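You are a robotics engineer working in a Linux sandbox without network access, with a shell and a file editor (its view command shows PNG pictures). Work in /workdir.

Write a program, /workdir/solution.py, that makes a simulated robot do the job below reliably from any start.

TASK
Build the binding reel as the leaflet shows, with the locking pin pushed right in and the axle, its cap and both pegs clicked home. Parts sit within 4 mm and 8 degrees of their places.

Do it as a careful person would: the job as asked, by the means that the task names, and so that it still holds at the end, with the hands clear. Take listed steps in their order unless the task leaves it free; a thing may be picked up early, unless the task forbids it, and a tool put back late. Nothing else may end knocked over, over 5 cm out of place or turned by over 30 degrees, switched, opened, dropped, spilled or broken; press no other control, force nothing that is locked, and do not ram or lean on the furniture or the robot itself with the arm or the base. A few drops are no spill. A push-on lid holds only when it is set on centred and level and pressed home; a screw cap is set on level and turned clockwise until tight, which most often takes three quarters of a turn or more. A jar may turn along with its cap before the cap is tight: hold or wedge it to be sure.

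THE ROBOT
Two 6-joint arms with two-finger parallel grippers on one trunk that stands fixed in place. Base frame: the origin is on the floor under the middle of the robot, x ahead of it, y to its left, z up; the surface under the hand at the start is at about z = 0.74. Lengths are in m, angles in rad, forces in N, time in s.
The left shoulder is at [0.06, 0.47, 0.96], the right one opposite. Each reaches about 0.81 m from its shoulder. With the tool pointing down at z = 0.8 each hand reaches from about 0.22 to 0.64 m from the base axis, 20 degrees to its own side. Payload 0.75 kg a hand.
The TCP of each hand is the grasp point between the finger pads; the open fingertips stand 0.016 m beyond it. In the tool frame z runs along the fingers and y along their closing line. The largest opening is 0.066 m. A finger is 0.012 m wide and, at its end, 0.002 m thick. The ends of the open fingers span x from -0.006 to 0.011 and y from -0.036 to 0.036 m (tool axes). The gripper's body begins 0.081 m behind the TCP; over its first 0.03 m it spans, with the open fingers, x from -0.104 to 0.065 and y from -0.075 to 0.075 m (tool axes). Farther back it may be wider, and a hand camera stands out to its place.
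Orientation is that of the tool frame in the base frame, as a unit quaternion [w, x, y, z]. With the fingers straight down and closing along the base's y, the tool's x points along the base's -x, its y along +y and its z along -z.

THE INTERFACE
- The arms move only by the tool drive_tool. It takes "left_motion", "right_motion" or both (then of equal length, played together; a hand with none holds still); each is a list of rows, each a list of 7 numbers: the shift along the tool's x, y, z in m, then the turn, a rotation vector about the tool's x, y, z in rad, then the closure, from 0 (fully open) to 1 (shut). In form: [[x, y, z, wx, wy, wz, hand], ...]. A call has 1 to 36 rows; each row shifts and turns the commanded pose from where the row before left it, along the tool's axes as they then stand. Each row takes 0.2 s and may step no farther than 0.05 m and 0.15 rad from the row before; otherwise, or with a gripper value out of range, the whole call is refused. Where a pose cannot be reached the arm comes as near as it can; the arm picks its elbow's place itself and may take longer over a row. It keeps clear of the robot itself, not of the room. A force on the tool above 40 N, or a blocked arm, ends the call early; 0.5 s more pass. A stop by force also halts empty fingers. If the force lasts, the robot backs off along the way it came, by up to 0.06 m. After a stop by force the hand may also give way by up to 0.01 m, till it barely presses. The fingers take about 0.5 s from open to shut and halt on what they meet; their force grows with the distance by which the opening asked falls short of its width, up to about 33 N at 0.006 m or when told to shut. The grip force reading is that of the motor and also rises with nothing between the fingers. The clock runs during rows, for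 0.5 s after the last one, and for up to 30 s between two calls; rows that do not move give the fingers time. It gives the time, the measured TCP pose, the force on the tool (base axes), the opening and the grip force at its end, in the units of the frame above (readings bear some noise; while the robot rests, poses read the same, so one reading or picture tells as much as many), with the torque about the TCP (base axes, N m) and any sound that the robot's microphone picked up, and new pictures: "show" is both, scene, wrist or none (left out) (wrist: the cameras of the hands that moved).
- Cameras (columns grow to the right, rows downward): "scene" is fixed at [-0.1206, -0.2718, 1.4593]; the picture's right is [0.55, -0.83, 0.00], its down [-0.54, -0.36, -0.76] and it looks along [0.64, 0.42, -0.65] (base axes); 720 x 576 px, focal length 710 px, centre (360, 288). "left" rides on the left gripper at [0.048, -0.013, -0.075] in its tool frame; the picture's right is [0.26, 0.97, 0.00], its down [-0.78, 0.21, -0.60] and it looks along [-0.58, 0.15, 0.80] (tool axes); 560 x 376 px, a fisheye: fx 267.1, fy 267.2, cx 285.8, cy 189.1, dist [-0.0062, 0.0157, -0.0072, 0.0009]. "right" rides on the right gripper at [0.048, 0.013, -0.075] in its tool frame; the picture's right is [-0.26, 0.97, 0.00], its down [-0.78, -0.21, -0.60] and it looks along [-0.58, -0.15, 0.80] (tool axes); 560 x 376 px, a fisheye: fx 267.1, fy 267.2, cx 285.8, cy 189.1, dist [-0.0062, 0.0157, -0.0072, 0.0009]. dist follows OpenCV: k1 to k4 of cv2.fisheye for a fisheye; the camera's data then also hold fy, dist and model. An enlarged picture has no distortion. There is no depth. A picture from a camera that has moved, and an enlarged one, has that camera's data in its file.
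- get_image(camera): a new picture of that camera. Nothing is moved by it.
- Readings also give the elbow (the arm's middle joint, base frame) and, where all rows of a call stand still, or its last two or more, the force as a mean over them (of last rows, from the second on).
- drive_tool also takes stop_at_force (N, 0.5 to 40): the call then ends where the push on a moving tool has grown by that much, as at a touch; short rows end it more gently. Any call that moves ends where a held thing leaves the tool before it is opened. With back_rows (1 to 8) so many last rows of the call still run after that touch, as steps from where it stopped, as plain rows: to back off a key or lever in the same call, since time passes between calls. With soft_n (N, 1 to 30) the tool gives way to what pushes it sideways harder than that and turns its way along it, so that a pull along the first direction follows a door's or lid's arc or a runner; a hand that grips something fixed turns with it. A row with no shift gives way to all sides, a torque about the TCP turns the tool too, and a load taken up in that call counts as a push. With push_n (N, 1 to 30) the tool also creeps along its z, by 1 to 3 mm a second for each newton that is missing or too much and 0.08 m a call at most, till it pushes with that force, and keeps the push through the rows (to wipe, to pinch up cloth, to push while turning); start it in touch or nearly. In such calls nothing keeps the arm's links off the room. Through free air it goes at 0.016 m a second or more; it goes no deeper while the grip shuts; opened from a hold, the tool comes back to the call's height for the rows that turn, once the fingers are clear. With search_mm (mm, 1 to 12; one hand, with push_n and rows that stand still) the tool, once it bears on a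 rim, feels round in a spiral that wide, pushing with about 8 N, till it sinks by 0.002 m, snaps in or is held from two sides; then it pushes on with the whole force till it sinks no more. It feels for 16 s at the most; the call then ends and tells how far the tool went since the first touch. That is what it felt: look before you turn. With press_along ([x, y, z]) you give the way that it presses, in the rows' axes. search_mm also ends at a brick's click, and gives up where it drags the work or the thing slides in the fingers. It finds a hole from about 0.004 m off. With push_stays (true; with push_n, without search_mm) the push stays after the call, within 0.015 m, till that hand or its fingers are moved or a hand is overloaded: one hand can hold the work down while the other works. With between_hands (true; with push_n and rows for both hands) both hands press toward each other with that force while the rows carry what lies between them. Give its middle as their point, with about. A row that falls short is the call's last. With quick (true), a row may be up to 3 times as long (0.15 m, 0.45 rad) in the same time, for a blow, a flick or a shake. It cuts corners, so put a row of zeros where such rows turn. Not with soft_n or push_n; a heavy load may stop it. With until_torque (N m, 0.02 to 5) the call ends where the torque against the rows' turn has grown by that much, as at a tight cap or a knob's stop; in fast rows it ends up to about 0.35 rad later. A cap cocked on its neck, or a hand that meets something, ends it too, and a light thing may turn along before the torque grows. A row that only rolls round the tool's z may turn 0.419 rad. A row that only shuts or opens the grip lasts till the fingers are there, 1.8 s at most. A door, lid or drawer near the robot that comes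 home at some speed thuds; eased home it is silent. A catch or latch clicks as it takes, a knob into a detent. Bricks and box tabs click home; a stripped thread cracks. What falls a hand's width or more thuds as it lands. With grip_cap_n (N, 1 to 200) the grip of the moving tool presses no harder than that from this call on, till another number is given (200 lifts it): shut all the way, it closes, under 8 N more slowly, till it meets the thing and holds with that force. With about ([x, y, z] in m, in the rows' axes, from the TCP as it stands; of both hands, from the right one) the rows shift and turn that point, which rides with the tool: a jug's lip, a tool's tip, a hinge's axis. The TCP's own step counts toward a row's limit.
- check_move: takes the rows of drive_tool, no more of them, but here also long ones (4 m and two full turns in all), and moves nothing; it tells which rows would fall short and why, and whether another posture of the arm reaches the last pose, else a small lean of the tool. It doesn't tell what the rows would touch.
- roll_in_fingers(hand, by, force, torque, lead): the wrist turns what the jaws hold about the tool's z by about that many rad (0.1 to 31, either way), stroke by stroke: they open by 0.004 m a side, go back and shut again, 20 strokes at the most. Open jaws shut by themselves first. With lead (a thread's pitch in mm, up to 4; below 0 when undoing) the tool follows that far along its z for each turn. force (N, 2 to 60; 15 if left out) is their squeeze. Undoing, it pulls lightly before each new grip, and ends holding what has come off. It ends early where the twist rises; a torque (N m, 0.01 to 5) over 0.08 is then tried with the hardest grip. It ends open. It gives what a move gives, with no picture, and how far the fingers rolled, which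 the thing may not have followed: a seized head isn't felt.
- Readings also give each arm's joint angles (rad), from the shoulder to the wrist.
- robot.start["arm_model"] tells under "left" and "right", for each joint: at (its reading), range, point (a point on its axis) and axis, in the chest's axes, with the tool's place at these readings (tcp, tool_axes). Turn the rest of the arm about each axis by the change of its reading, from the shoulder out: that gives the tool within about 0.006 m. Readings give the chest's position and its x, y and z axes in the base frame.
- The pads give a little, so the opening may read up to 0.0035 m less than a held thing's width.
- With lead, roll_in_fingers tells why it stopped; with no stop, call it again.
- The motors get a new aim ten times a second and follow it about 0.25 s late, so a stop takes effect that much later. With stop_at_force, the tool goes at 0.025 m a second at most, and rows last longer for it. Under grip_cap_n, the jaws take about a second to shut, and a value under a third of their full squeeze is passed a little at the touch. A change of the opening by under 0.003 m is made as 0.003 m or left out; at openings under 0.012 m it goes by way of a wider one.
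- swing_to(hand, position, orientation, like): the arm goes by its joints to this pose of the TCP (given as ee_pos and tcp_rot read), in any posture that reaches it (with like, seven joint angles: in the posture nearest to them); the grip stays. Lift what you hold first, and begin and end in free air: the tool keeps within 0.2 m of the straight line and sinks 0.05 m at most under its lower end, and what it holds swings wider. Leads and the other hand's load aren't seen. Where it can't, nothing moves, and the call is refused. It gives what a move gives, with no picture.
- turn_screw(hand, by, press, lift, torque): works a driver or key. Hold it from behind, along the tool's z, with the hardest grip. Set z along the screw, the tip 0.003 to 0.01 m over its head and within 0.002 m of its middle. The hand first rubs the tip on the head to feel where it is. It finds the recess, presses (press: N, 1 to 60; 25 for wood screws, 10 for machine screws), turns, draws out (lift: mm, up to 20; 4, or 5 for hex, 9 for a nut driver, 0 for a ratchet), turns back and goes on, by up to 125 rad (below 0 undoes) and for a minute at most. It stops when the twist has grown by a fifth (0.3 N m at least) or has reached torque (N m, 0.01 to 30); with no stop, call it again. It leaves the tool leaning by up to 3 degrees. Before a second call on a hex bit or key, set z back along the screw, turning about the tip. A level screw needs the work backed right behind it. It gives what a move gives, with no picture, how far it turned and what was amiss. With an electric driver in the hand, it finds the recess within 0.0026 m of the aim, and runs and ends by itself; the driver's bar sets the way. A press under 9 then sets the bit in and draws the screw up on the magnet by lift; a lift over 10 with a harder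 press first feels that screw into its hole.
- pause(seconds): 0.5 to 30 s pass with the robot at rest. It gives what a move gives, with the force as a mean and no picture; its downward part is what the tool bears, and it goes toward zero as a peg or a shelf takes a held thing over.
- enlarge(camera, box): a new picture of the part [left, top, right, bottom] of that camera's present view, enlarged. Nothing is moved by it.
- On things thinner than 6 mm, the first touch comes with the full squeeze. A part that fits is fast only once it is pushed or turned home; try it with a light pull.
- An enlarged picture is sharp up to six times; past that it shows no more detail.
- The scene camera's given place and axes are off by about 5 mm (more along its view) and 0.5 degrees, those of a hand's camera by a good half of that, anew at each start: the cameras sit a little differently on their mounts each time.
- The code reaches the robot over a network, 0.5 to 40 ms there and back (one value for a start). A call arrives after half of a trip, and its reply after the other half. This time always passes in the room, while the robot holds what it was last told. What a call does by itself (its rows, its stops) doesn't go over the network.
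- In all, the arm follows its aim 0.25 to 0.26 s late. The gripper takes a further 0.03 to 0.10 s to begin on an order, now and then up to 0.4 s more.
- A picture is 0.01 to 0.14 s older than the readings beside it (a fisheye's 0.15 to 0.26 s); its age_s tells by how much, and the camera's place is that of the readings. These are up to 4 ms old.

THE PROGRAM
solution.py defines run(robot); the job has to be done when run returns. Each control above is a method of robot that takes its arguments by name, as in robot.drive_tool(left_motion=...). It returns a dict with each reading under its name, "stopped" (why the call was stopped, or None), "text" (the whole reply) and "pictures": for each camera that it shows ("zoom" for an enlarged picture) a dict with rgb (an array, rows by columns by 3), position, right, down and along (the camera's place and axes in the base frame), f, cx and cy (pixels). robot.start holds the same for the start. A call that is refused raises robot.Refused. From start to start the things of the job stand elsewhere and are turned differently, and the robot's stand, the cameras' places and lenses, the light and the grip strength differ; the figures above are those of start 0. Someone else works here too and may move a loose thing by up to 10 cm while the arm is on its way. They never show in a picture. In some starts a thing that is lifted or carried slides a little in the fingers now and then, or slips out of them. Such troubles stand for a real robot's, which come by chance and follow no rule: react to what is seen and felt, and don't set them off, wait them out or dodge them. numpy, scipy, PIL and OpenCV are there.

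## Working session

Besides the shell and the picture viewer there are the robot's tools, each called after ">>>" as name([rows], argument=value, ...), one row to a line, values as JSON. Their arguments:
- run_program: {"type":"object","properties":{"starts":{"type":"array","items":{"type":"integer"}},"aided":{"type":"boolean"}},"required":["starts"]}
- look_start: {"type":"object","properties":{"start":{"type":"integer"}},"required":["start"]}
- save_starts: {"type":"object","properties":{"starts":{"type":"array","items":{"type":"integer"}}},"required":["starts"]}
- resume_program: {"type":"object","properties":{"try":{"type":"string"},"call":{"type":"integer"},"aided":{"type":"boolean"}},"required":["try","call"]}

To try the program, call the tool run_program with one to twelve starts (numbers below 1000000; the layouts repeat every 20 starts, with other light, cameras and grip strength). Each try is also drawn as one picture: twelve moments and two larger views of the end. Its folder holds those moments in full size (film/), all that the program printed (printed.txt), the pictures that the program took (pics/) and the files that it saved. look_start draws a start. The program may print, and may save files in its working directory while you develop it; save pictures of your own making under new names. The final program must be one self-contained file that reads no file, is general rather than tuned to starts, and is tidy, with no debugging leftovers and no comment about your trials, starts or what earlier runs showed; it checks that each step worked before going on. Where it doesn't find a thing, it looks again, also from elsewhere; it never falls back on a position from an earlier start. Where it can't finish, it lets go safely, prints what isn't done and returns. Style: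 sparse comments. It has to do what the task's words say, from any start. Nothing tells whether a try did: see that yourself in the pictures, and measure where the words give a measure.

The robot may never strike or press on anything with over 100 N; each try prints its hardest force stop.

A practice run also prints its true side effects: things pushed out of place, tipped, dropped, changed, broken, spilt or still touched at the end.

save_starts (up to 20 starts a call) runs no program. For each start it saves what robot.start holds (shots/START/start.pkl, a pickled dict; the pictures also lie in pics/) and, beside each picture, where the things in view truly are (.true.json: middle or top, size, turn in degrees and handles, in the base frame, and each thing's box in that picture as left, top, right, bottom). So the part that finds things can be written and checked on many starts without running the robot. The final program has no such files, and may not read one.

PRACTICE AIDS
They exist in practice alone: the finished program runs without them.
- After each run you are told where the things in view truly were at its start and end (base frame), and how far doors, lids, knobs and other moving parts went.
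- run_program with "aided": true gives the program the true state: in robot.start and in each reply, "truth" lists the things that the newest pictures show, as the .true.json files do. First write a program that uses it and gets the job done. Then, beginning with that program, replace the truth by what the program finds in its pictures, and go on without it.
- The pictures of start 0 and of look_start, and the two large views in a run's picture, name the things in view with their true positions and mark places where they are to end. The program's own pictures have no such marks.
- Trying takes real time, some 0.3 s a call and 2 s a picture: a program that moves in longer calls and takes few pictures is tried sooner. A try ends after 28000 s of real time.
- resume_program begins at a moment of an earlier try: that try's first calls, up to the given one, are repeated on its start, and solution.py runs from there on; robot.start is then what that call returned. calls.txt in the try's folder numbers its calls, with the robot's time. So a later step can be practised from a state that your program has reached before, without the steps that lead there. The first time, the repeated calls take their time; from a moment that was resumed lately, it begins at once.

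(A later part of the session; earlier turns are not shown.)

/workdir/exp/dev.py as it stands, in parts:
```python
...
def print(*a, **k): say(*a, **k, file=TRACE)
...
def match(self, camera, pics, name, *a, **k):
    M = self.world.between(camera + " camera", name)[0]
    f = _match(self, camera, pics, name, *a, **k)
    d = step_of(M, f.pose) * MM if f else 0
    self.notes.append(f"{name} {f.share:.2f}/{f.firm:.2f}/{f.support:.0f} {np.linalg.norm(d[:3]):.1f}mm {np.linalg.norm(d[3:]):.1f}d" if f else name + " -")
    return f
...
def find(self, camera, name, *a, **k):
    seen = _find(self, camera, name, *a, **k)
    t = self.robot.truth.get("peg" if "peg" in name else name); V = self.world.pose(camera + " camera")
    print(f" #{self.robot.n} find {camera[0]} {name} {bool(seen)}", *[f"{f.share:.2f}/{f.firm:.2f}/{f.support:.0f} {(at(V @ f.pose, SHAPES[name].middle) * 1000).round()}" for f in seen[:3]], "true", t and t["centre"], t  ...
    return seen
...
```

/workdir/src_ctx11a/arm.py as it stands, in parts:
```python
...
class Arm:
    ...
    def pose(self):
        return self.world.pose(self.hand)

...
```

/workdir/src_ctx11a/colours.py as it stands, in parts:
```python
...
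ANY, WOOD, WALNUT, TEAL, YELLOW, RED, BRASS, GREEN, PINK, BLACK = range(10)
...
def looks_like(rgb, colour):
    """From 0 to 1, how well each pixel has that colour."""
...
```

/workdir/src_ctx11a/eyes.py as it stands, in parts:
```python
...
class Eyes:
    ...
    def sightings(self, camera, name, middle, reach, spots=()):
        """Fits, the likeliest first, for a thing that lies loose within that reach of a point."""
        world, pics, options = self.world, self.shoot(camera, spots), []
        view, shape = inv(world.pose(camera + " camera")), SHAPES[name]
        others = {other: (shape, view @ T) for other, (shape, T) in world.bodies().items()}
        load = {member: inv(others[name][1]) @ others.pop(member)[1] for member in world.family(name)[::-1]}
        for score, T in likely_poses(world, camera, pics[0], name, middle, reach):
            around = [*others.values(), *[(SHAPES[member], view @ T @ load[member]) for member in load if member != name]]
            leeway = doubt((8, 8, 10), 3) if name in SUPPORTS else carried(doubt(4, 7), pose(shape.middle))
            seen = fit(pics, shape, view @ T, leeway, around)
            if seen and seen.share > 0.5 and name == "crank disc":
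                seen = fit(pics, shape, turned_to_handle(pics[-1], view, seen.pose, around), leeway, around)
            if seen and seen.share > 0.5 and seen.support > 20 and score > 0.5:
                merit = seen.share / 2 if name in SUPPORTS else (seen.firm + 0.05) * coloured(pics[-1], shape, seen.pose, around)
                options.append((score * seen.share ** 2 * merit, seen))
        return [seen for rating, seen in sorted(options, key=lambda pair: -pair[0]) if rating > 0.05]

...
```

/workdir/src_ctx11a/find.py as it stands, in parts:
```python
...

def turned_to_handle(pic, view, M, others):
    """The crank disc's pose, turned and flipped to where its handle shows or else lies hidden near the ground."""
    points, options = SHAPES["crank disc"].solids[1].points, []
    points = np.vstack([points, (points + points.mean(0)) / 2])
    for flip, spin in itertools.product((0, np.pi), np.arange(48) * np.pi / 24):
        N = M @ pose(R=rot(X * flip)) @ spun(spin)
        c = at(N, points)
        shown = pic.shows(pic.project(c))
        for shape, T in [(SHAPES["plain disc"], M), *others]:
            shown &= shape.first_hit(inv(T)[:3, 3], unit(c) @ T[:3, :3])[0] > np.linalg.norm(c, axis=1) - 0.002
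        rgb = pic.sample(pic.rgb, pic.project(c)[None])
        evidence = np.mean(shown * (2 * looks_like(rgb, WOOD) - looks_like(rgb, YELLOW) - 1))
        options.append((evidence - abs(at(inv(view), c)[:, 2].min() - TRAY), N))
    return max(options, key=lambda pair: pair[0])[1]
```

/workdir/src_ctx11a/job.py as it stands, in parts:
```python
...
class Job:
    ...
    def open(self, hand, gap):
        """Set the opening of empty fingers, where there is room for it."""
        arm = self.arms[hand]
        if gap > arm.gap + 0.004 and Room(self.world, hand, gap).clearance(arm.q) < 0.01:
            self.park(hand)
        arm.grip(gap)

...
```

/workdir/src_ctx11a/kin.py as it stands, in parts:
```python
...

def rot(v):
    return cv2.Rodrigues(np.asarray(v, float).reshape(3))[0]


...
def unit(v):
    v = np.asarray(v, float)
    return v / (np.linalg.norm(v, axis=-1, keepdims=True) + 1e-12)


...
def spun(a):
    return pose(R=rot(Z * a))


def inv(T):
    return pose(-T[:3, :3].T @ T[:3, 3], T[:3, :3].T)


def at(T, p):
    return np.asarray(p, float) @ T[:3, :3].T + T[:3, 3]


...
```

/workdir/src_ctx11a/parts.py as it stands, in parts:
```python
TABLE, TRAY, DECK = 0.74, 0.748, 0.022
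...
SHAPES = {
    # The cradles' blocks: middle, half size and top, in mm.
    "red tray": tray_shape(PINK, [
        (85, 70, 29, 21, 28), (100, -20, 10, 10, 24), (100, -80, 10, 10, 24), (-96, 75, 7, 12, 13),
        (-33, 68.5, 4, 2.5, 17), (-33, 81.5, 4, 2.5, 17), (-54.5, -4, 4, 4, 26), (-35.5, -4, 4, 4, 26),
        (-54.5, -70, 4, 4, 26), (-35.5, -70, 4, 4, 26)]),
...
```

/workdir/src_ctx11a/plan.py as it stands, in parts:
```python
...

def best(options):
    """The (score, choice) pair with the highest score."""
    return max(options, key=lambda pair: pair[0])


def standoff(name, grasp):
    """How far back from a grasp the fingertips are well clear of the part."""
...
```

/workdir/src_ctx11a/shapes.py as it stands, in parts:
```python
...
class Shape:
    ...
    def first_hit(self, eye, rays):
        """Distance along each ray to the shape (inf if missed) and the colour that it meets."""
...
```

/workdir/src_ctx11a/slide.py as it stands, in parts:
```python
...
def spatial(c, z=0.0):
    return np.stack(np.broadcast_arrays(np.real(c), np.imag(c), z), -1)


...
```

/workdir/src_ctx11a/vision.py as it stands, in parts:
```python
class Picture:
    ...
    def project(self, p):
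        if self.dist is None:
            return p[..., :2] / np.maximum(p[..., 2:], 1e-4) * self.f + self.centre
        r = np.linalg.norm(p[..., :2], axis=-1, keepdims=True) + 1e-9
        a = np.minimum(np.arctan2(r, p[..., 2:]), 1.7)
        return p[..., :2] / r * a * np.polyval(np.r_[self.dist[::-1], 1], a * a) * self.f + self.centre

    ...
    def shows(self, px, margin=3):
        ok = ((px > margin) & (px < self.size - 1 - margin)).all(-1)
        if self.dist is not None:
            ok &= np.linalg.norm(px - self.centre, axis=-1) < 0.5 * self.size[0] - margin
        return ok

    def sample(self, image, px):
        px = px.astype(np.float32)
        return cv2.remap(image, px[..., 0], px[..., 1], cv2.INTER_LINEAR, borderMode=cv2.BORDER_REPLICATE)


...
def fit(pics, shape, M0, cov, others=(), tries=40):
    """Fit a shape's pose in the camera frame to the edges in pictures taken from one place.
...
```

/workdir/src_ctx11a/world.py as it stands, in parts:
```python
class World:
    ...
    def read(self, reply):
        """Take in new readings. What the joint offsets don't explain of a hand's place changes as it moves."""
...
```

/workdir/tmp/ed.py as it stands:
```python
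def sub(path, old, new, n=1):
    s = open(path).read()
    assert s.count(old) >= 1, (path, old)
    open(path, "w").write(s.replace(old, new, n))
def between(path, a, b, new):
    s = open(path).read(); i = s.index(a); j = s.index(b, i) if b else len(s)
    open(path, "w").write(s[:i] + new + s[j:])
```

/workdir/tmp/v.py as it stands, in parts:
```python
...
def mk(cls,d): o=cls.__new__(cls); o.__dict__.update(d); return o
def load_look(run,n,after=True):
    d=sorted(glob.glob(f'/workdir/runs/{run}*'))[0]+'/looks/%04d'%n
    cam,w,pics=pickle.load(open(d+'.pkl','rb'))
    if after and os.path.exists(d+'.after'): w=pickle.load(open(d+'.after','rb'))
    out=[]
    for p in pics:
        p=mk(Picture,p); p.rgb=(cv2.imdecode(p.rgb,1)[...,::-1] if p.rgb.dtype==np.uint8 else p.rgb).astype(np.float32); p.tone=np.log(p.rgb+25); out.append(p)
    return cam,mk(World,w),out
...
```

```bash
cd /workdir; grep -H "^RESULT" runs/04[0-3]*/trace.txt | sed 's/runs\///; s/\/trace.txt:RESULT//' | cut -c1-170 | awk '{print}' | head -90
```

```text
042_start20 plain disc left (0.45, 12, 3) lift [50.3] [-0.6, 0.3, np.float64(-0.5)] [-0.1, 0.9, np.float64(-0.5)]
042_start20 plain disc left (0.8, 12, 7) lift [50.3] [0.6, 1.9, np.float64(0.7)] [1.0, 0.1, np.float64(-0.4)]
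042_start20 plain disc left (0.8, 200, 7) OK [47.9 47.9 47.9 47.9 47.9] [0.9, -1.2, np.float64(1.6)] [1.2, -2.1, np.float64(0.8)]
042_start20 plain disc left (0.45, 6, 7) lift [51.7] [-0.3, -1.4, np.float64(-0.1)] [-0.7, -1.6, np.float64(-0.5)]
042_start20 plain disc left (0.62, 12, 7) wait [51.9 25.3  0. ] [-0.6, -0.9, np.float64(-0.9)] [-0.6, 0.9, np.float64(-1.2)]
042_start20 plain disc left (0.45, 200, 3) OK [47.9 47.9 47.9 47.9 47.9] [0.0, -1.9, np.float64(0.4)] [1.8, -2.5, np.float64(1.4)]
042_start20 plain disc left (0.45, 6, 3) lift [51.3] [0.4, -1.6, np.float64(-0.4)] [0.2, -2.1, np.float64(-0.9)]
042_start20 plain disc left (0.8, 6, 7) wait [51.7 25.1  0. ] [0.7, 0.4, np.float64(0.9)] [0.7, 0.8, np.float64(0.5)]
042_start20 plain disc left (0.62, 200, 3) OK [47.9 47.9 47.9 47.9 47.9] [-0.3, -0.5, np.float64(1.3)] [-0.6, -1.3, np.float64(1.1)]
042_start20 plain disc left (0.62, 6, 7) wait [54.  24.5  0. ] [-1.0, -0.7, np.float64(0.4)] [-1.3, -1.9, np.float64(0.2)]
042_start21 roll left (0.45, 200, 3) turn [32.  31.  30.7] [1.6, -1.0, np.float64(2.2)] [1.3, -1.4, np.float64(1.9)]
042_start21 roll left (0.8, 12, 7) wait [33.5  2.7  0. ] [0.8, 0.9, np.float64(1.3)] [1.1, 0.9, np.float64(1.2)]
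042_start21 roll left (0.45, 6, 3) miss [37.] [-0.1, -0.7, np.float64(1.1)] [0.5, -0.3, np.float64(1.0)]
042_start21 roll left (0.8, 6, 3) wait [36.2 12.5  0. ] [1.7, -0.0, np.float64(2.8)] [1.8, 0.0, np.float64(2.3)]
042_start21 roll left (0.62, 12, 7) wait [34.8  3.5  0. ] [1.0, 0.6, np.float64(0.6)] [1.4, 0.0, np.float64(-0.0)]
042_start21 roll left (0.8, 12, 3) wait [33.5  0.   0. ] [1.3, 1.1, np.float64(1.9)] [1.5, 1.3, np.float64(1.4)]
042_start21 roll left (0.62, 6, 3) wait [34.3 14.5  0. ] [0.7, -0.4, np.float64(0.2)] [0.4, -0.0, np.float64(-0.4)]
042_start21 roll left (0.62, 6, 7) wait [36.5 17.5  0. ] [0.1, -0.6, np.float64(0.7)] [0.3, 0.3, np.float64(0.7)]
042_start21 roll left (0.62, 200, 7) OK [31.8 31.5 31.5 31.5 31.5] [-0.2, -0.0, np.float64(1.9)] [-0.5, 0.2, np.float64(1.0)]
042_start21 roll left (0.45, 200, 7) OK [32.5 31.  31.  31.  31. ] [0.0, 0.7, np.float64(0.4)] [0.2, 1.0, np.float64(0.3)]
042_start22 plain disc left (0.62, 6, 3) wait [51.  25.5  0. ] [0.8, -0.2, np.float64(1.0)] [0.3, -0.7, np.float64(-0.2)]
042_start22 plain disc left (0.62, 200, 7) lift [48.6] [-0.2, 0.8, np.float64(0.2)] [0.3, 1.0, np.float64(0.4)]
042_start22 plain disc left (0.8, 6, 3) wait [53.  33.9  0. ] [0.8, 0.6, np.float64(1.2)] [0.8, 1.3, np.float64(1.0)]
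042_start22 plain disc left (0.45, 12, 7) wait [52.1 27.5  0. ] [-1.8, 0.4, np.float64(-0.0)] [-1.5, 1.3, np.float64(-0.3)]
042_start22 plain disc left (0.45, 200, 7) lift [48.6] [-0.6, 0.7, np.float64(0.4)] [-0.2, 0.9, np.float64(1.1)]
042_start22 plain disc left (0.8, 200, 3) OK [48.  47.7 47.7 47.7 47.7] [1.6, -0.2, np.float64(2.4)] [1.6, 0.3, np.float64(2.1)]
042_start22 plain disc left (0.8, 12, 3) OK [49.1 48.6 48.4 48.4 48.4] [1.4, 0.9, np.float64(1.7)] [1.1, 1.9, np.float64(1.3)]
042_start22 plain disc left (0.62, 6, 7) wait [52.8 28.2  0. ] [-0.0, -0.5, np.float64(0.4)] [-0.1, -0.5, np.float64(-0.4)]
042_start22 plain disc left (0.62, 12, 7) OK [51.9 48.2 48.2 48.2 48.2] [-0.3, 0.3, np.float64(0.6)] [-0.5, 0.2, np.float64(-0.5)]
042_start22 plain disc left (0.8, 12, 7) wait [53.  31.9  0. ] [0.4, 0.8, np.float64(1.7)] [0.4, 0.5, np.float64(1.2)]
042_start25 plain disc left (0.8, 6, 7) wait [51.2 29.6  0. ] [0.9, 0.4, np.float64(1.6)] [1.1, -1.7, np.float64(1.0)]
042_start25 plain disc left (0.45, 200, 7) OK [48.4 47.8 47.8 47.8 47.8] [2.4, 0.2, np.float64(0.9)] [2.7, 0.2, np.float64(1.2)]
042_start25 plain disc left (0.62, 6, 3) lift [50.] [0.8, -0.1, np.float64(0.8)] [0.9, 0.0, np.float64(0.3)]
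042_start25 plain disc left (0.45, 12, 7) wait [51.6  0.   0. ] [1.1, -0.9, np.float64(1.2)] [0.5, -1.9, np.float64(0.0)]
042_start25 plain disc left (0.8, 6, 3) wait [50.2 27.2  0.6] [1.0, 0.7, np.float64(1.8)] [1.2, -0.1, np.float64(1.6)]
042_start25 plain disc left (0.62, 200, 7) lift [48.8] [0.4, -1.5, np.float64(0.5)] [0.1, -1.4, np.float64(0.0)]
042_start25 plain disc left (0.8, 200, 3) lift [48.] [1.3, 0.1, np.float64(1.1)] [1.7, -0.8, np.float64(1.5)]
042_start25 plain disc left (0.62, 200, 3) lift [48.4] [1.0, 1.3, np.float64(0.9)] [0.8, 1.3, np.float64(0.7)]
042_start25 plain disc left (0.8, 12, 3) lift [49.4] [1.3, 0.3, np.float64(1.8)] [2.1, 0.2, np.float64(1.5)]
042_start25 plain disc left (0.62, 12, 7) OK [50.8 48.4 48.4 48.4 48.4] [0.2, -0.8, np.float64(0.1)] [0.7, -0.1, np.float64(-0.7)]
042_start28 plain disc left (0.45, 6, 3) lift [51.2] [-0.3, -0.2, np.float64(0.6)] [-0.4, 0.9, np.float64(0.2)]
042_start28 plain disc left (0.62, 12, 7) turn [50.6 48.4 48.4] [0.0, 0.6, np.float64(0.8)] [0.1, 0.1, np.float64(-0.1)]
042_start28 plain disc left (0.45, 200, 3) OK [48.4 48.  48.  48.  48. ] [-0.2, 0.8, np.float64(0.2)] [1.2, 0.1, np.float64(1.2)]
042_start28 plain disc left (0.62, 6, 3) wait [50.8 22.8  0. ] [0.5, 1.3, np.float64(0.1)] [0.4, 1.2, np.float64(-0.4)]
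042_start28 plain disc left (0.45, 12, 3) lift [50.] [2.4, -2.7, np.float64(1.7)] [1.4, -2.1, np.float64(0.6)]
042_start28 plain disc left (0.8, 6, 7) wait [53.8 29.8  0. ] [1.4, -0.6, np.float64(1.3)] [1.2, -1.9, np.float64(1.1)]
042_start28 plain disc left (0.8, 200, 7) lift [48.6] [0.7, 0.3, np.float64(0.9)] [0.9, 0.4, np.float64(0.8)]
042_start28 plain disc left (0.62, 12, 3) lift [49.6] [0.2, -0.9, np.float64(1.0)] [0.6, -1.3, np.float64(0.6)]
042_start28 plain disc left (0.8, 6, 3) wait [54.  29.2  0. ] [1.3, 0.0, np.float64(2.1)] [1.6, -0.9, np.float64(1.7)]
042_start28 plain disc left (0.45, 12, 7) lift [54.] [-1.6, -0.7, np.float64(-0.3)] [-1.3, 0.1, np.float64(-0.8)]
043_start22 plain disc left (0.4, 200, 0.08) lift [48.4] [0.3, 0.6, 1.2] [0.4, 0.3, 1.2] rot [-0.  -0.2 -0.8] rimside -1.0
043_start22 plain disc left (0.4, 200, -0.03) lift [48.4] [-0.5, 0.5, 1.2] [0.3, 1.6, 1.7] rot [-0.3  0.1  1.3] rimside 1.0
043_start22 plain disc left (0.4, 14, 0.04) wait [51.7 14.7  0. ] [-0.5, -0.0, 0.1] [-0.8, 0.4, -0.4] rot [-0.3 -0.1 -0.2] rimside -1.0
043_start22 plain disc left (0.62, 14, -0.03) wait [49.9 20.5  0. ] [0.8, -0.0, 1.5] [0.6, -0.6, 0.4] rot [0.4 0.2 0.8] rimside 1.0
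043_start22 plain disc left (0.62, 14, 0.08) OK [49.1 48.6 48.6 48.6 48.6] [1.4, -0.4, 1.8] [0.6, -1.0, 1.3] rot [0.1 0.1 0.7] rimside -1.0
043_start22 plain disc left (0.62, 14, 0.04) OK [50.6 48.2 48.2 48.2 48.2] [0.2, -0.8, 0.0] [-0.1, -0.2, -0.2] rot [ 0.1 -0.  -0.4] rimside -1.0
043_start22 plain disc left (0.62, 200, 0.04) OK [48.4 48.  48.  48.  48. ] [0.5, -0.8, -0.3] [0.6, -0.5, 0.5] rot [-0.3  0.4 -1.4] rimside -1.0
043_start22 plain disc left (0.4, 14, 0.08) turn [49.5 49.3 49.3] [0.9, -0.1, 1.4] [-0.0, -1.8, 1.2] rot [ 0.2 -0.   0.2] rimside -1.0
043_start22 plain disc left (0.62, 200, -0.03) lift [48.6] [0.5, 0.9, 1.3] [0.6, 0.4, 1.1] rot [-0.2  0.1  1.1] rimside 1.0
043_start22 plain disc left (0.4, 14, -0.03) lift [49.9] [-1.0, 1.1, 0.8] [-0.6, 2.0, 1.1] rot [-0.5  0.2  0.7] rimside 1.0
043_start22 plain disc left (0.4, 200, 0.04) lift [49.1] [-0.9, 0.2, 0.5] [0.1, 0.0, 1.1] rot [-0.1  0.  -2. ] rimside -1.0
043_start22 plain disc left (0.62, 200, 0.08) lift [48.6] [0.5, 1.1, 1.9] [-0.0, -0.1, 1.6] rot [-0.1 -0.1  0.2] rimside -1.0
043_start24 roll left (0.62, 14, -0.03) OK [33.1 31.3 31.3 31.3 31.1] [-0.3, -0.7, 0.4] [-0.8, -1.1, -0.5] rot [0.4 0.2 0.7] rimside 1.0
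043_start24 roll left (0.4, 14, 0.04) lift [34.] [-0.4, -1.2, 0.1] [-1.3, -1.0, -0.1] rot [ 0.2  0.1 -0.1] rimside 1.0
043_start24 roll left (0.4, 200, 0.04) OK [32.2 31.1 31.1 31.1 31.1] [0.6, 1.5, 0.3] [-0.4, -0.1, 0.4] rot [0.1 0.2 0.7] rimside 1.0
043_start24 roll left (0.4, 14, -0.03) lift [33.8] [0.4, -1.4, 0.9] [0.2, -1.6, 0.2] rot [0.2 0.  0.2] rimside 1.0
043_start24 roll left (0.62, 200, 0.08) OK [33.1 32.  32.  32.  32. ] [-0.4, 0.2, -0.1] [-0.7, -0.1, -0.2] rot [0.1 0.  0.9] rimside 1.0
043_start24 roll left (0.4, 200, 0.08) lift [32.4] [-0.2, -0.4, -0.0] [-0.1, -1.2, 0.2] rot [0.1 0.2 0.7] rimside 1.0
043_start24 roll left (0.4, 200, -0.03) OK [31.7 31.7 31.5 31.5 31.5] [0.8, 0.5, 0.6] [1.3, 1.4, 1.2] rot [-0.2  0.2 -0.5] rimside -1.0
043_start24 roll left (0.4, 14, 0.08) OK [34.3 32.2 32.2 32.2 32.2] [-0.4, 0.7, -0.2] [-1.2, 0.8, -0.1] rot [-0.2  0.2 -0. ] rimside -1.0
043_start24 roll left (0.62, 200, -0.03) lift [31.7] [0.3, 0.7, 0.5] [0.0, 0.9, -0.0] rot [-0.2 -0.1 -0.8] rimside -1.0
043_start24 roll left (0.62, 200, 0.04) OK [31.7 31.1 31.1 31.1 31.1] [-0.4, 1.3, 0.5] [-0.3, 1.2, 0.2] rot [-0.2  0.  -0.3] rimside -1.0
043_start24 roll left (0.62, 14, 0.04) OK [33.1 32.7 32.7 32.7 32.7] [-0.3, 0.3, 0.0] [0.1, 1.2, -0.4] rot [ 0.1 -0.  -1. ] rimside -1.0
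043_start24 roll left (0.62, 14, 0.08) OK [33.4 32.9 32.9 32.9 32.7] [-0.4, 0.6, -0.4] [0.4, 0.6, -0.3] rot [-0.1 -0.1 -0.6] rimside -1.0
043_start25 plain disc left (0.4, 200, -0.03) OK [47.8 47.8 47.8 47.8 47.8] [0.0, 0.9, 0.9] [3.0, 0.0, 2.3] rot [-0.2  0.3 -0.8] rimside -1.0
043_start25 plain disc left (0.4, 200, 0.08) OK [48.4 48.  48.  48.  48. ] [0.7, -1.1, 1.2] [1.8, -1.2, 2.1] rot [0.3 0.3 0.5] rimside 1.0
043_start25 plain disc left (0.62, 200, -0.03) lift [48.4] [1.0, -1.0, 0.7] [1.2, -1.5, 0.7] rot [0.3 0.3 1.1] rimside 1.0
043_start25 plain disc left (0.62, 14, -0.03) OK [50.  48.2 48.2 48.2 48.2] [0.7, 0.4, 0.5] [0.2, 0.6, -0.1] rot [-0.3 -0.1 -0.6] rimside -1.0
043_start25 plain disc left (0.4, 14, -0.03) lift [49.8] [2.5, -1.3, 1.8] [2.0, -1.2, 1.1] rot [0.4 0.4 0.5] rimside 1.0
043_start25 plain disc left (0.4, 14, 0.08) turn [50.  49.  49.  48.8] [0.9, -1.9, 1.0] [1.3, -1.3, 1.0] rot [0.1 0.1 0.5] rimside 1.0
043_start25 plain disc left (0.62, 200, 0.04) OK [48.8 47.8 47.8 47.6 47.6] [0.2, -1.2, 0.6] [0.9, -0.9, 0.5] rot [ 0.2 -0.   0.8] rimside 1.0
043_start25 plain disc left (0.4, 14, 0.04) OK [50.8 48.2 48.2 48.2 48.2] [-0.1, -0.3, 0.8] [0.6, -0.6, 0.9] rot [ 0.  -0.1  0.5] rimside 1.0
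043_start25 plain disc left (0.62, 14, 0.04) lift [49.6] [0.6, -1.7, 1.1] [0.5, -1.3, 0.2] rot [0.2 0.1 0.9] rimside 1.0
043_start25 plain disc left (0.62, 200, 0.08) lift [48.4] [0.5, 0.2, 1.0] [1.5, 0.7, 1.4] rot [0.  0.1 0.5] rimside 1.0
043_start25 plain disc left (0.62, 14, 0.08) lift [49.2] [0.6, -1.3, 0.9] [1.2, -0.3, 0.7] rot [ 0.1  0.2 -0.2] rimside 1.0
043_start25 plain disc left (0.4, 200, 0.04) lift [48.8] [1.1, 1.4, 0.8] [1.9, 1.1, 1.5] rot [-0.2  0.3 -1. ] rimside -1.0
043_start28 plain disc left (0.62, 200, 0.04) lift [49.2] [0.2, 0.5, 0.7] [0.2, 0.0, 0.7] rot [0.  0.1 0.9] rimside 1.0
043_start28 plain disc left (0.62, 200, -0.03) lift [48.8] [1.2, 0.3, 0.6] [1.1, 1.3, 0.7] rot [-0.1  0.1 -0.9] rimside -1.0
043_start28 plain disc left (0.62, 14, -0.03) lift [49.2] [1.6, 0.3, 1.8] [1.3, 0.6, 1.1] rot [-0.1  0.4  0.9] rimside 1.0
043_start28 plain disc left (0.4, 200, 0.04) lift [48.6] [-1.3, -0.7, 0.7] [0.3, -1.7, 2.1] rot [0.4 0.2 1. ] rimside 1.0
```

```bash
cd /workdir; cp -r src src_ctx12a; cat src/colours.py; grep -n "def coloured" -A16 src/vision.py; cat tmp/f10.py | head -40; cat tmp/lib.py | head -30; cat tmp/ed.py
```

```text
# Hue range in degrees and least saturation; steel mirrors its surroundings and has no colour.
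ANY, WOOD, WALNUT, TEAL, YELLOW, RED, BRASS, GREEN, PINK, BLACK = range(10)
COLOURS = {WOOD: (24, 42, 0.25), WALNUT: (5, 36, 0.1), TEAL: (150, 195, 0.2), YELLOW: (38, 58, 0.45),
           RED: (-14, 13, 0.5), BRASS: (20, 62, 0.35), GREEN: (80, 145, 0.13), PINK: (-20, 12, 0.22)}


def looks_like(rgb, colour):
    """From 0 to 1, how well each pixel has that colour."""
    hsv = cv2.cvtColor(np.clip(rgb, 0, None).astype(np.float32) / 255, cv2.COLOR_RGB2HSV)
    hue, sat, value = (hsv[..., 0] + 60) % 360 - 60, hsv[..., 1], hsv[..., 2]
    if colour == ANY:
        return np.clip((0.3 - sat) / 0.1, 0, 1)
    if colour == BLACK:
        return np.clip((0.5 - value) / 0.1, 0, 1) * np.clip((0.09 - sat * value) / 0.04, 0, 1)
    low, high, least = COLOURS[colour]
    if high < 70:
        # Where red is overexposed, warm colours turn paler and yellower.
        glare = np.clip((value - 0.86) / 0.08, 0, 1)
        high, least = high * (1 + 0.9 * glare), least * (1 - 0.55 * glare)
    return np.clip(np.minimum(hue - low, high - hue) / 5 + 1, 0, 1) * np.clip((sat - least) / 0.08 + 1, 0, 1)
183:def coloured(pic, shape, M, others):
184-    """How well the picture has the shape's own colours where the shape would be in sight."""
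185-    px = pic.project(at(M, shape.corners))
186-    px = np.stack(np.meshgrid(*np.linspace(px.min(0), px.max(0), 40).T), -1).reshape(-1, 2)
187-    rays = pic.rays(px)
188-    depth, colour = shape.first_hit(inv(M)[:3, 3], rays @ M[:3, :3])
189-    shown = np.isfinite(depth) & pic.shows(px)
190-    for other, N in others:
191-        shown &= other.first_hit(inv(N)[:3, 3], rays @ N[:3, :3])[0] > depth - 0.002
192-    rgb = pic.sample(pic.rgb, px[None])
193-    return sum((looks_like(rgb, c)[0] * shown * (colour == c)).sum() for c in set(colour)) / (shown.sum() + 1)
194-
195-
196-def adjoint(T):
197-    R, p = T[:3, :3], T[:3, 3]
198-    return np.block([[R, np.cross(p, R.T).T], [np.zeros((3, 3)), R]])
199-
# usage: run:look:name[:c]  -> sightings with the present code, overlay of the best
exec(open('/workdir/tmp/v.py').read().split("if __na"+"me__")[0])
ims=[]
for a in sys.argv[1:]:
    run,n,name=a.split(':')[:3]; name=name.replace('_',' ')
    cam,W,pics=load_look(run,int(n),False); E=mk(Eyes,dict(world=W)); E.shoot=lambda *a:pics
    close=len(pics)>1
    middle,reach=(at(W.pose(name),SHAPES[name].middle)[:2],np.full(2,.025+.3*(SHAPES[name].radius*1.1+.008))) if close else field_for(W,name)
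    t=time.time(); S=E.sightings(cam,name,middle,reach); V=W.pose(cam+' camera')
    print(a,cam,close,'%.0fs'%(time.time()-t),*[f"{f.share:.2f}/{f.firm:.2f}/{f.support:.0f} {(at(V @ f.pose, SHAPES[name].middle) * 1000).round()} z{(V@f.pose)[:3,2]} |" for f in S[:3]],flush=True)
    if S:
        W.put(name,None,V@S[0].pose,doubt(1,1))
    im=shown(cam,W,pics[-1]); r=shown(cam,W,pics[-1],True); m=cv2.dilate((im!=r).any(2).astype(np.uint8),np.ones((2,2)))>0
    g=cv2.dilate(((im[...,1]==255)&(im[...,0]==0)).astype(np.uint8),np.ones((2,2)))>0; r[m]=(255,0,255); r[g]=(0,255,0); ims.append(r)
mont(ims,3,'/workdir/tmp/a.png',460)
import os,json,glob,pickle,sys,time
for f in os.environ.get('MODS','kin shapes colours vision parts world arm eyes find plan slide fitting job').split():
    if os.path.exists(f'/workdir/src/{f}.py'): exec(compile(open(f'/workdir/src/{f}.py').read(),f,'exec'))
sys.path.insert(0,'/workdir/tmp')
from mont import mont
np.set_printoptions(suppress=True,linewidth=200,precision=2)
def loadpic(png):
    d=json.load(open(png[:-4]+'.json')); d['rgb']=cv2.imread(png)[...,::-1]; return Picture(d)
def draw(pic,items,scale=1,others=(),im=None):
    if im is None: im=cv2.resize(np.clip(pic.rgb,0,255).astype(np.uint8)[...,::-1],None,fx=scale,fy=scale,interpolation=cv2.INTER_CUBIC)
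    for k,(shape,M) in enumerate(items):
        e=visible_edges(pic,shape,M,[o for j,o in enumerate(items) if j!=k]+list(others),4.0)
        if not len(e['p']): continue
        o,s=edge_peaks(pic,e,3,1)
        for p,oo,ss in zip(e['px'],o[:,0],s[:,0]):
            q=np.round((p+0.5)*scale-0.5).astype(int)
            im[max(q[1],0):q[1]+1+(scale>1),max(q[0],0):q[0]+1+(scale>1)]=(0,255,0) if abs(oo)<1 and ss>.15 else (255,0,255)
    return im
def hitz(pic,px,z,C=None):
    C=pic.pose if C is None else C
    r=pic.rays(px)@C[:3,:3].T
    return C[:3,3]+r*((z-C[2,3])/r[...,2:])
MM = np.array([1e3] * 3 + [57.3] * 3)
def sub(path, old, new, n=1):
    s = open(path).read()
    assert s.count(old) >= 1, (path, old)
    open(path, "w").write(s.replace(old, new, n))
def between(path, a, b, new):
    s = open(path).read(); i = s.index(a); j = s.index(b, i) if b else len(s)
    open(path, "w").write(s[:i] + new + s[j:])
```

```bash
cd /workdir; cat > tmp/e.py <<'E'
from ed import *
between('../src/find.py','    points, options = SHAPES["crank disc"]',None,'''    points, options = SHAPES["crank disc"].solids[1].points, []
    points = np.vstack([points, (points + points.mean(0)) / 2])
    ring = pic.project(at(M, spatial(0.03 * np.exp(1j * np.arange(40)))))
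    face = np.median(pic.sample(pic.tone, ring[None])[0], 0)
    for flip, spin in itertools.product((0, np.pi), np.arange(48) * np.pi / 24):
        N = M @ pose(R=rot(X * flip)) @ spun(spin)
        c = at(N, points)
        px = pic.project(c)
        shown = pic.shows(px)
        for shape, T in [(SHAPES["plain disc"], M), *others]:
            shown &= shape.first_hit(inv(T)[:3, 3], unit(c) @ T[:3, :3])[0] > np.linalg.norm(c, axis=1) - 0.002
        unlike = np.clip(np.std(pic.sample(pic.tone, px[None]) - face, axis=2) / 0.06 - 0.5, 0, 1)
        evidence = np.mean(shown * (2 * unlike * looks_like(pic.sample(pic.rgb, px[None]), WOOD) - 1))
        options.append((evidence - abs(at(inv(view), c)[:, 2].min() - TRAY), N))
    return max(options, key=lambda pair: pair[0])[1]
''')
E
cat > tmp/f15.py <<'E'
exec(open('/workdir/tmp/v.py').read().split("if __na"+"me__")[0])
import re
cases=[]
for f in sorted(glob.glob('/workdir/runs/04*/trace.txt'))+sorted(glob.glob('/workdir/runs/039*/trace.txt')):
    k=0
    for l in open(f):
        m=re.match(r' #(\d+) find [lr] crank disc True.* true \[(.*)\] (\d+)',l)
        if m: cases.append((f.split('/')[3],int(m[1]),np.array(eval(m[2])),int(m[3])))
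seen={}
for run,n,c,tilt in cases:
    try: cam,W,pics=load_look(run,n,False)
    except Exception as e: continue
    if len(pics)<2 or seen.get(run,0)>=2: continue
    seen[run]=seen.get(run,0)+1
    name='crank disc'; E=mk(Eyes,dict(world=W)); E.shoot=lambda *a:pics
    S=E.sightings(cam,name,at(W.pose(name),SHAPES[name].middle)[:2],np.full(2,.025+.3*(SHAPES[name].radius*1.1+.008))); V=W.pose(cam+' camera')
    print(run,n,tilt,*[f"{f.share:.2f}/{f.firm:.2f} tilt {np.degrees(np.arccos((V@f.pose)[2,2])):.0f} x{(V@f.pose)[:3,0].round(1)}" for f in S[:1]],flush=True)
E
python3 tmp/f15.py > tmp/o1.txt & sleep 3; (cd tmp; python3 e.py); python3 tmp/f15.py > tmp/o2.txt; wait; paste -d'|' tmp/o1.txt <(cut -d' ' -f4- tmp/o2.txt)
```

```text
041_start63 579 158 0.85/0.77 tilt 158 x[0.7 0.7 0.2]|0.85/0.77 tilt 158 x[0.7 0.7 0.2]
041_start75 638 9 0.92/0.90 tilt 8 x[ 0.9 -0.3 -0. ]|0.92/0.90 tilt 8 x[ 0.9 -0.3 -0. ]
041_start75 664 9 0.91/0.89 tilt 9 x[ 1.  -0.3 -0. ]|0.91/0.89 tilt 9 x[ 1.  -0.3 -0. ]
047_start147 668 160 0.88/0.81 tilt 160 x[-1.   0.   0.3]|0.88/0.81 tilt 160 x[-1.   0.   0.3]
047_start147 704 160 0.86/0.80 tilt 160 x[-0.2  0.9  0.3]|0.86/0.80 tilt 160 x[-0.2  0.9  0.3]
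047_start149 570 161 0.90/0.85 tilt 162 x[-0.2  0.9  0.3]|0.90/0.85 tilt 162 x[-0.2  0.9  0.3]
047_start149 602 161 0.90/0.85 tilt 162 x[-0.6  0.8  0.3]|0.73/0.64 tilt 18 x[-0.9  0.2  0.3]
047_start151 568 166 0.81/0.73 tilt 166 x[ 0.4 -0.9  0.2]|0.81/0.73 tilt 166 x[ 0.4 -0.9  0.2]
047_start151 595 158 0.62/0.49 tilt 22 x[-0.9 -0.3 -0.4]|0.73/0.63 tilt 157 x[0.9 0.3 0.4]
```

```bash
cd /workdir; cat > tmp/e.py <<'E'
from ed import *
between('../src/find.py','def turned_to_handle',None,'''def turned_to_handle(pic, view, M, others):
    """The crank disc's pose turned to where its handle shows or else lies hidden near the ground: (evidence, pose)."""
    points, options = SHAPES["crank disc"].solids[1].points, []
    points = np.vstack([points, (points + points.mean(0)) / 2])
    face = np.median(pic.sample(pic.tone, pic.project(at(M, spatial(0.03 * np.exp(1j * np.arange(40)))))[None])[0], 0)
    for spin in np.arange(48) * np.pi / 24:
        c = at(M @ spun(spin), points)
        px = pic.project(c)
        shown = pic.shows(px)
        for shape, T in [(SHAPES["plain disc"], M), *others]:
            shown &= shape.first_hit(inv(T)[:3, 3], unit(c) @ T[:3, :3])[0] > np.linalg.norm(c, axis=1) - 0.002
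        unlike = np.clip(np.std(pic.sample(pic.tone, px[None]) - face, axis=2) / 0.06 - 0.5, 0, 1)
        evidence = np.mean(shown * (2 * unlike * looks_like(pic.sample(pic.rgb, px[None]), WOOD) - 1))
        options.append((evidence - abs(at(inv(view), c)[:, 2].min() - TRAY), M @ spun(spin)))
    return best(options)
''')
sub('../src/eyes.py','''                seen = fit(pics, shape, turned_to_handle(pics[-1], view, seen.pose, around), leeway, around)
''','''                turns = [turned_to_handle(pics[-1], view, seen.pose @ pose(R=rot(X * flip)), around) for flip in (0, np.pi)]
                fits = [(evidence, fit(pics, shape, M, leeway, around)) for evidence, M in turns]
                seen = best((other.share + evidence / 3 if other else -1, other) for evidence, other in fits)[1]
''')
sub('../src/plan.py','''def best(options):
    """The (score, choice) pair with the highest score."""
    return max(options, key=lambda pair: pair[0])


''','')
sub('../src/kin.py','''def rot(v):''','''def best(options):
    """The (score, choice) pair with the highest score."""
    return max(options, key=lambda pair: pair[0])


def rot(v):''')
E
(cd tmp; python3 e.py); python3 tmp/f15.py; grep -n "max(.*key=lambda pair\|min(.*key=lambda pair" src/*.py; grep -n "best" src/*.py | grep -v "best(" 
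```

```text
041_start63 579 158 0.85/0.77 tilt 158 x[0.7 0.7 0.2]
041_start75 638 9 0.92/0.90 tilt 8 x[ 0.9 -0.3 -0. ]
041_start75 664 9 0.91/0.89 tilt 9 x[ 1.  -0.3 -0. ]
047_start147 668 160 0.88/0.81 tilt 160 x[-1.   0.   0.3]
047_start147 704 160 0.86/0.80 tilt 160 x[-0.2  0.9  0.3]
047_start149 570 161 0.90/0.85 tilt 162 x[-0.2  0.9  0.3]
047_start149 602 161 0.90/0.85 tilt 162 x[-0.6  0.8  0.3]
047_start151 568 166 0.81/0.73 tilt 166 x[ 0.4 -0.9  0.2]
047_start151 595 158 0.73/0.63 tilt 157 x[0.9 0.3 0.4]
src/arm.py:120:                best = min(best, (cost, step), key=lambda pair: pair[0])
src/kin.py:17:    return max(options, key=lambda pair: pair[0])
src/slide.py:101:        chosen = min(chosen, (left(place, yaw)[0] + spent[0], first[0]), key=lambda pair: pair[0])
src/arm.py:113:            best = np.inf, None
src/arm.py:120:                best = min(best, (cost, step), key=lambda pair: pair[0])
src/arm.py:121:            step, before = best[1], self.q
src/plan.py:127:# In the part's frame: how it is best taken, how else if it lies awkwardly, and how it may be turned about its z.
src/plan.py:174:    """The best turn of a part about its axis for putting it in with this grasp: (score, place on the base)."""
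src/plan.py:230:        """The best of these grasps, all equally wide, for taking the part at pose T: (score, grasp)."""
src/plan.py:329:    """The way to where a hand's camera best sees these things near the target point, or None.
src/shapes.py:100:        best, colour = np.full(len(rays), np.inf), np.zeros(len(rays), int)
src/shapes.py:109:            hit = (enter < leave) & (enter > 0) & (enter < best[i])
src/shapes.py:110:            best[i[hit]], colour[i[hit]] = enter[hit], self.solids[k].colour
src/shapes.py:111:        return best, colour
src/slide.py:72:    """The number of the shove that begins the best way toward the goal, by a beam search; None if none is worth it."""
src/vision.py:94:    best = np.argsort(-strength, axis=1)[:, :count]
src/vision.py:95:    return np.take_along_axis(offset, best, 1), np.take_along_axis(strength, best, 1)
src/vision.py:99:    """From each start, the pose step that best lays the model's edges on picture edges."""
src/vision.py:167:        best = np.argmax(score)
src/vision.py:168:        M = stepped(M, x[best])
src/vision.py:169:        if stage == 0 and most > 0 and (coarse > 1 or np.abs(J @ x[best]).max() > 10):
src/vision.py:170:            root, most = np.linalg.cholesky(np.linalg.inv(prior + H[best] / 60)), coarse // 3
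src/vision.py:173:    gap = offset - (J @ x[best])[:, None]
src/vision.py:175:    match = like[best] / (like[best] + 0.12) * weight
src/vision.py:178:    found, shifts = weight * (like[best] > 0.15), J[:, :3] / scale[:, None]
```

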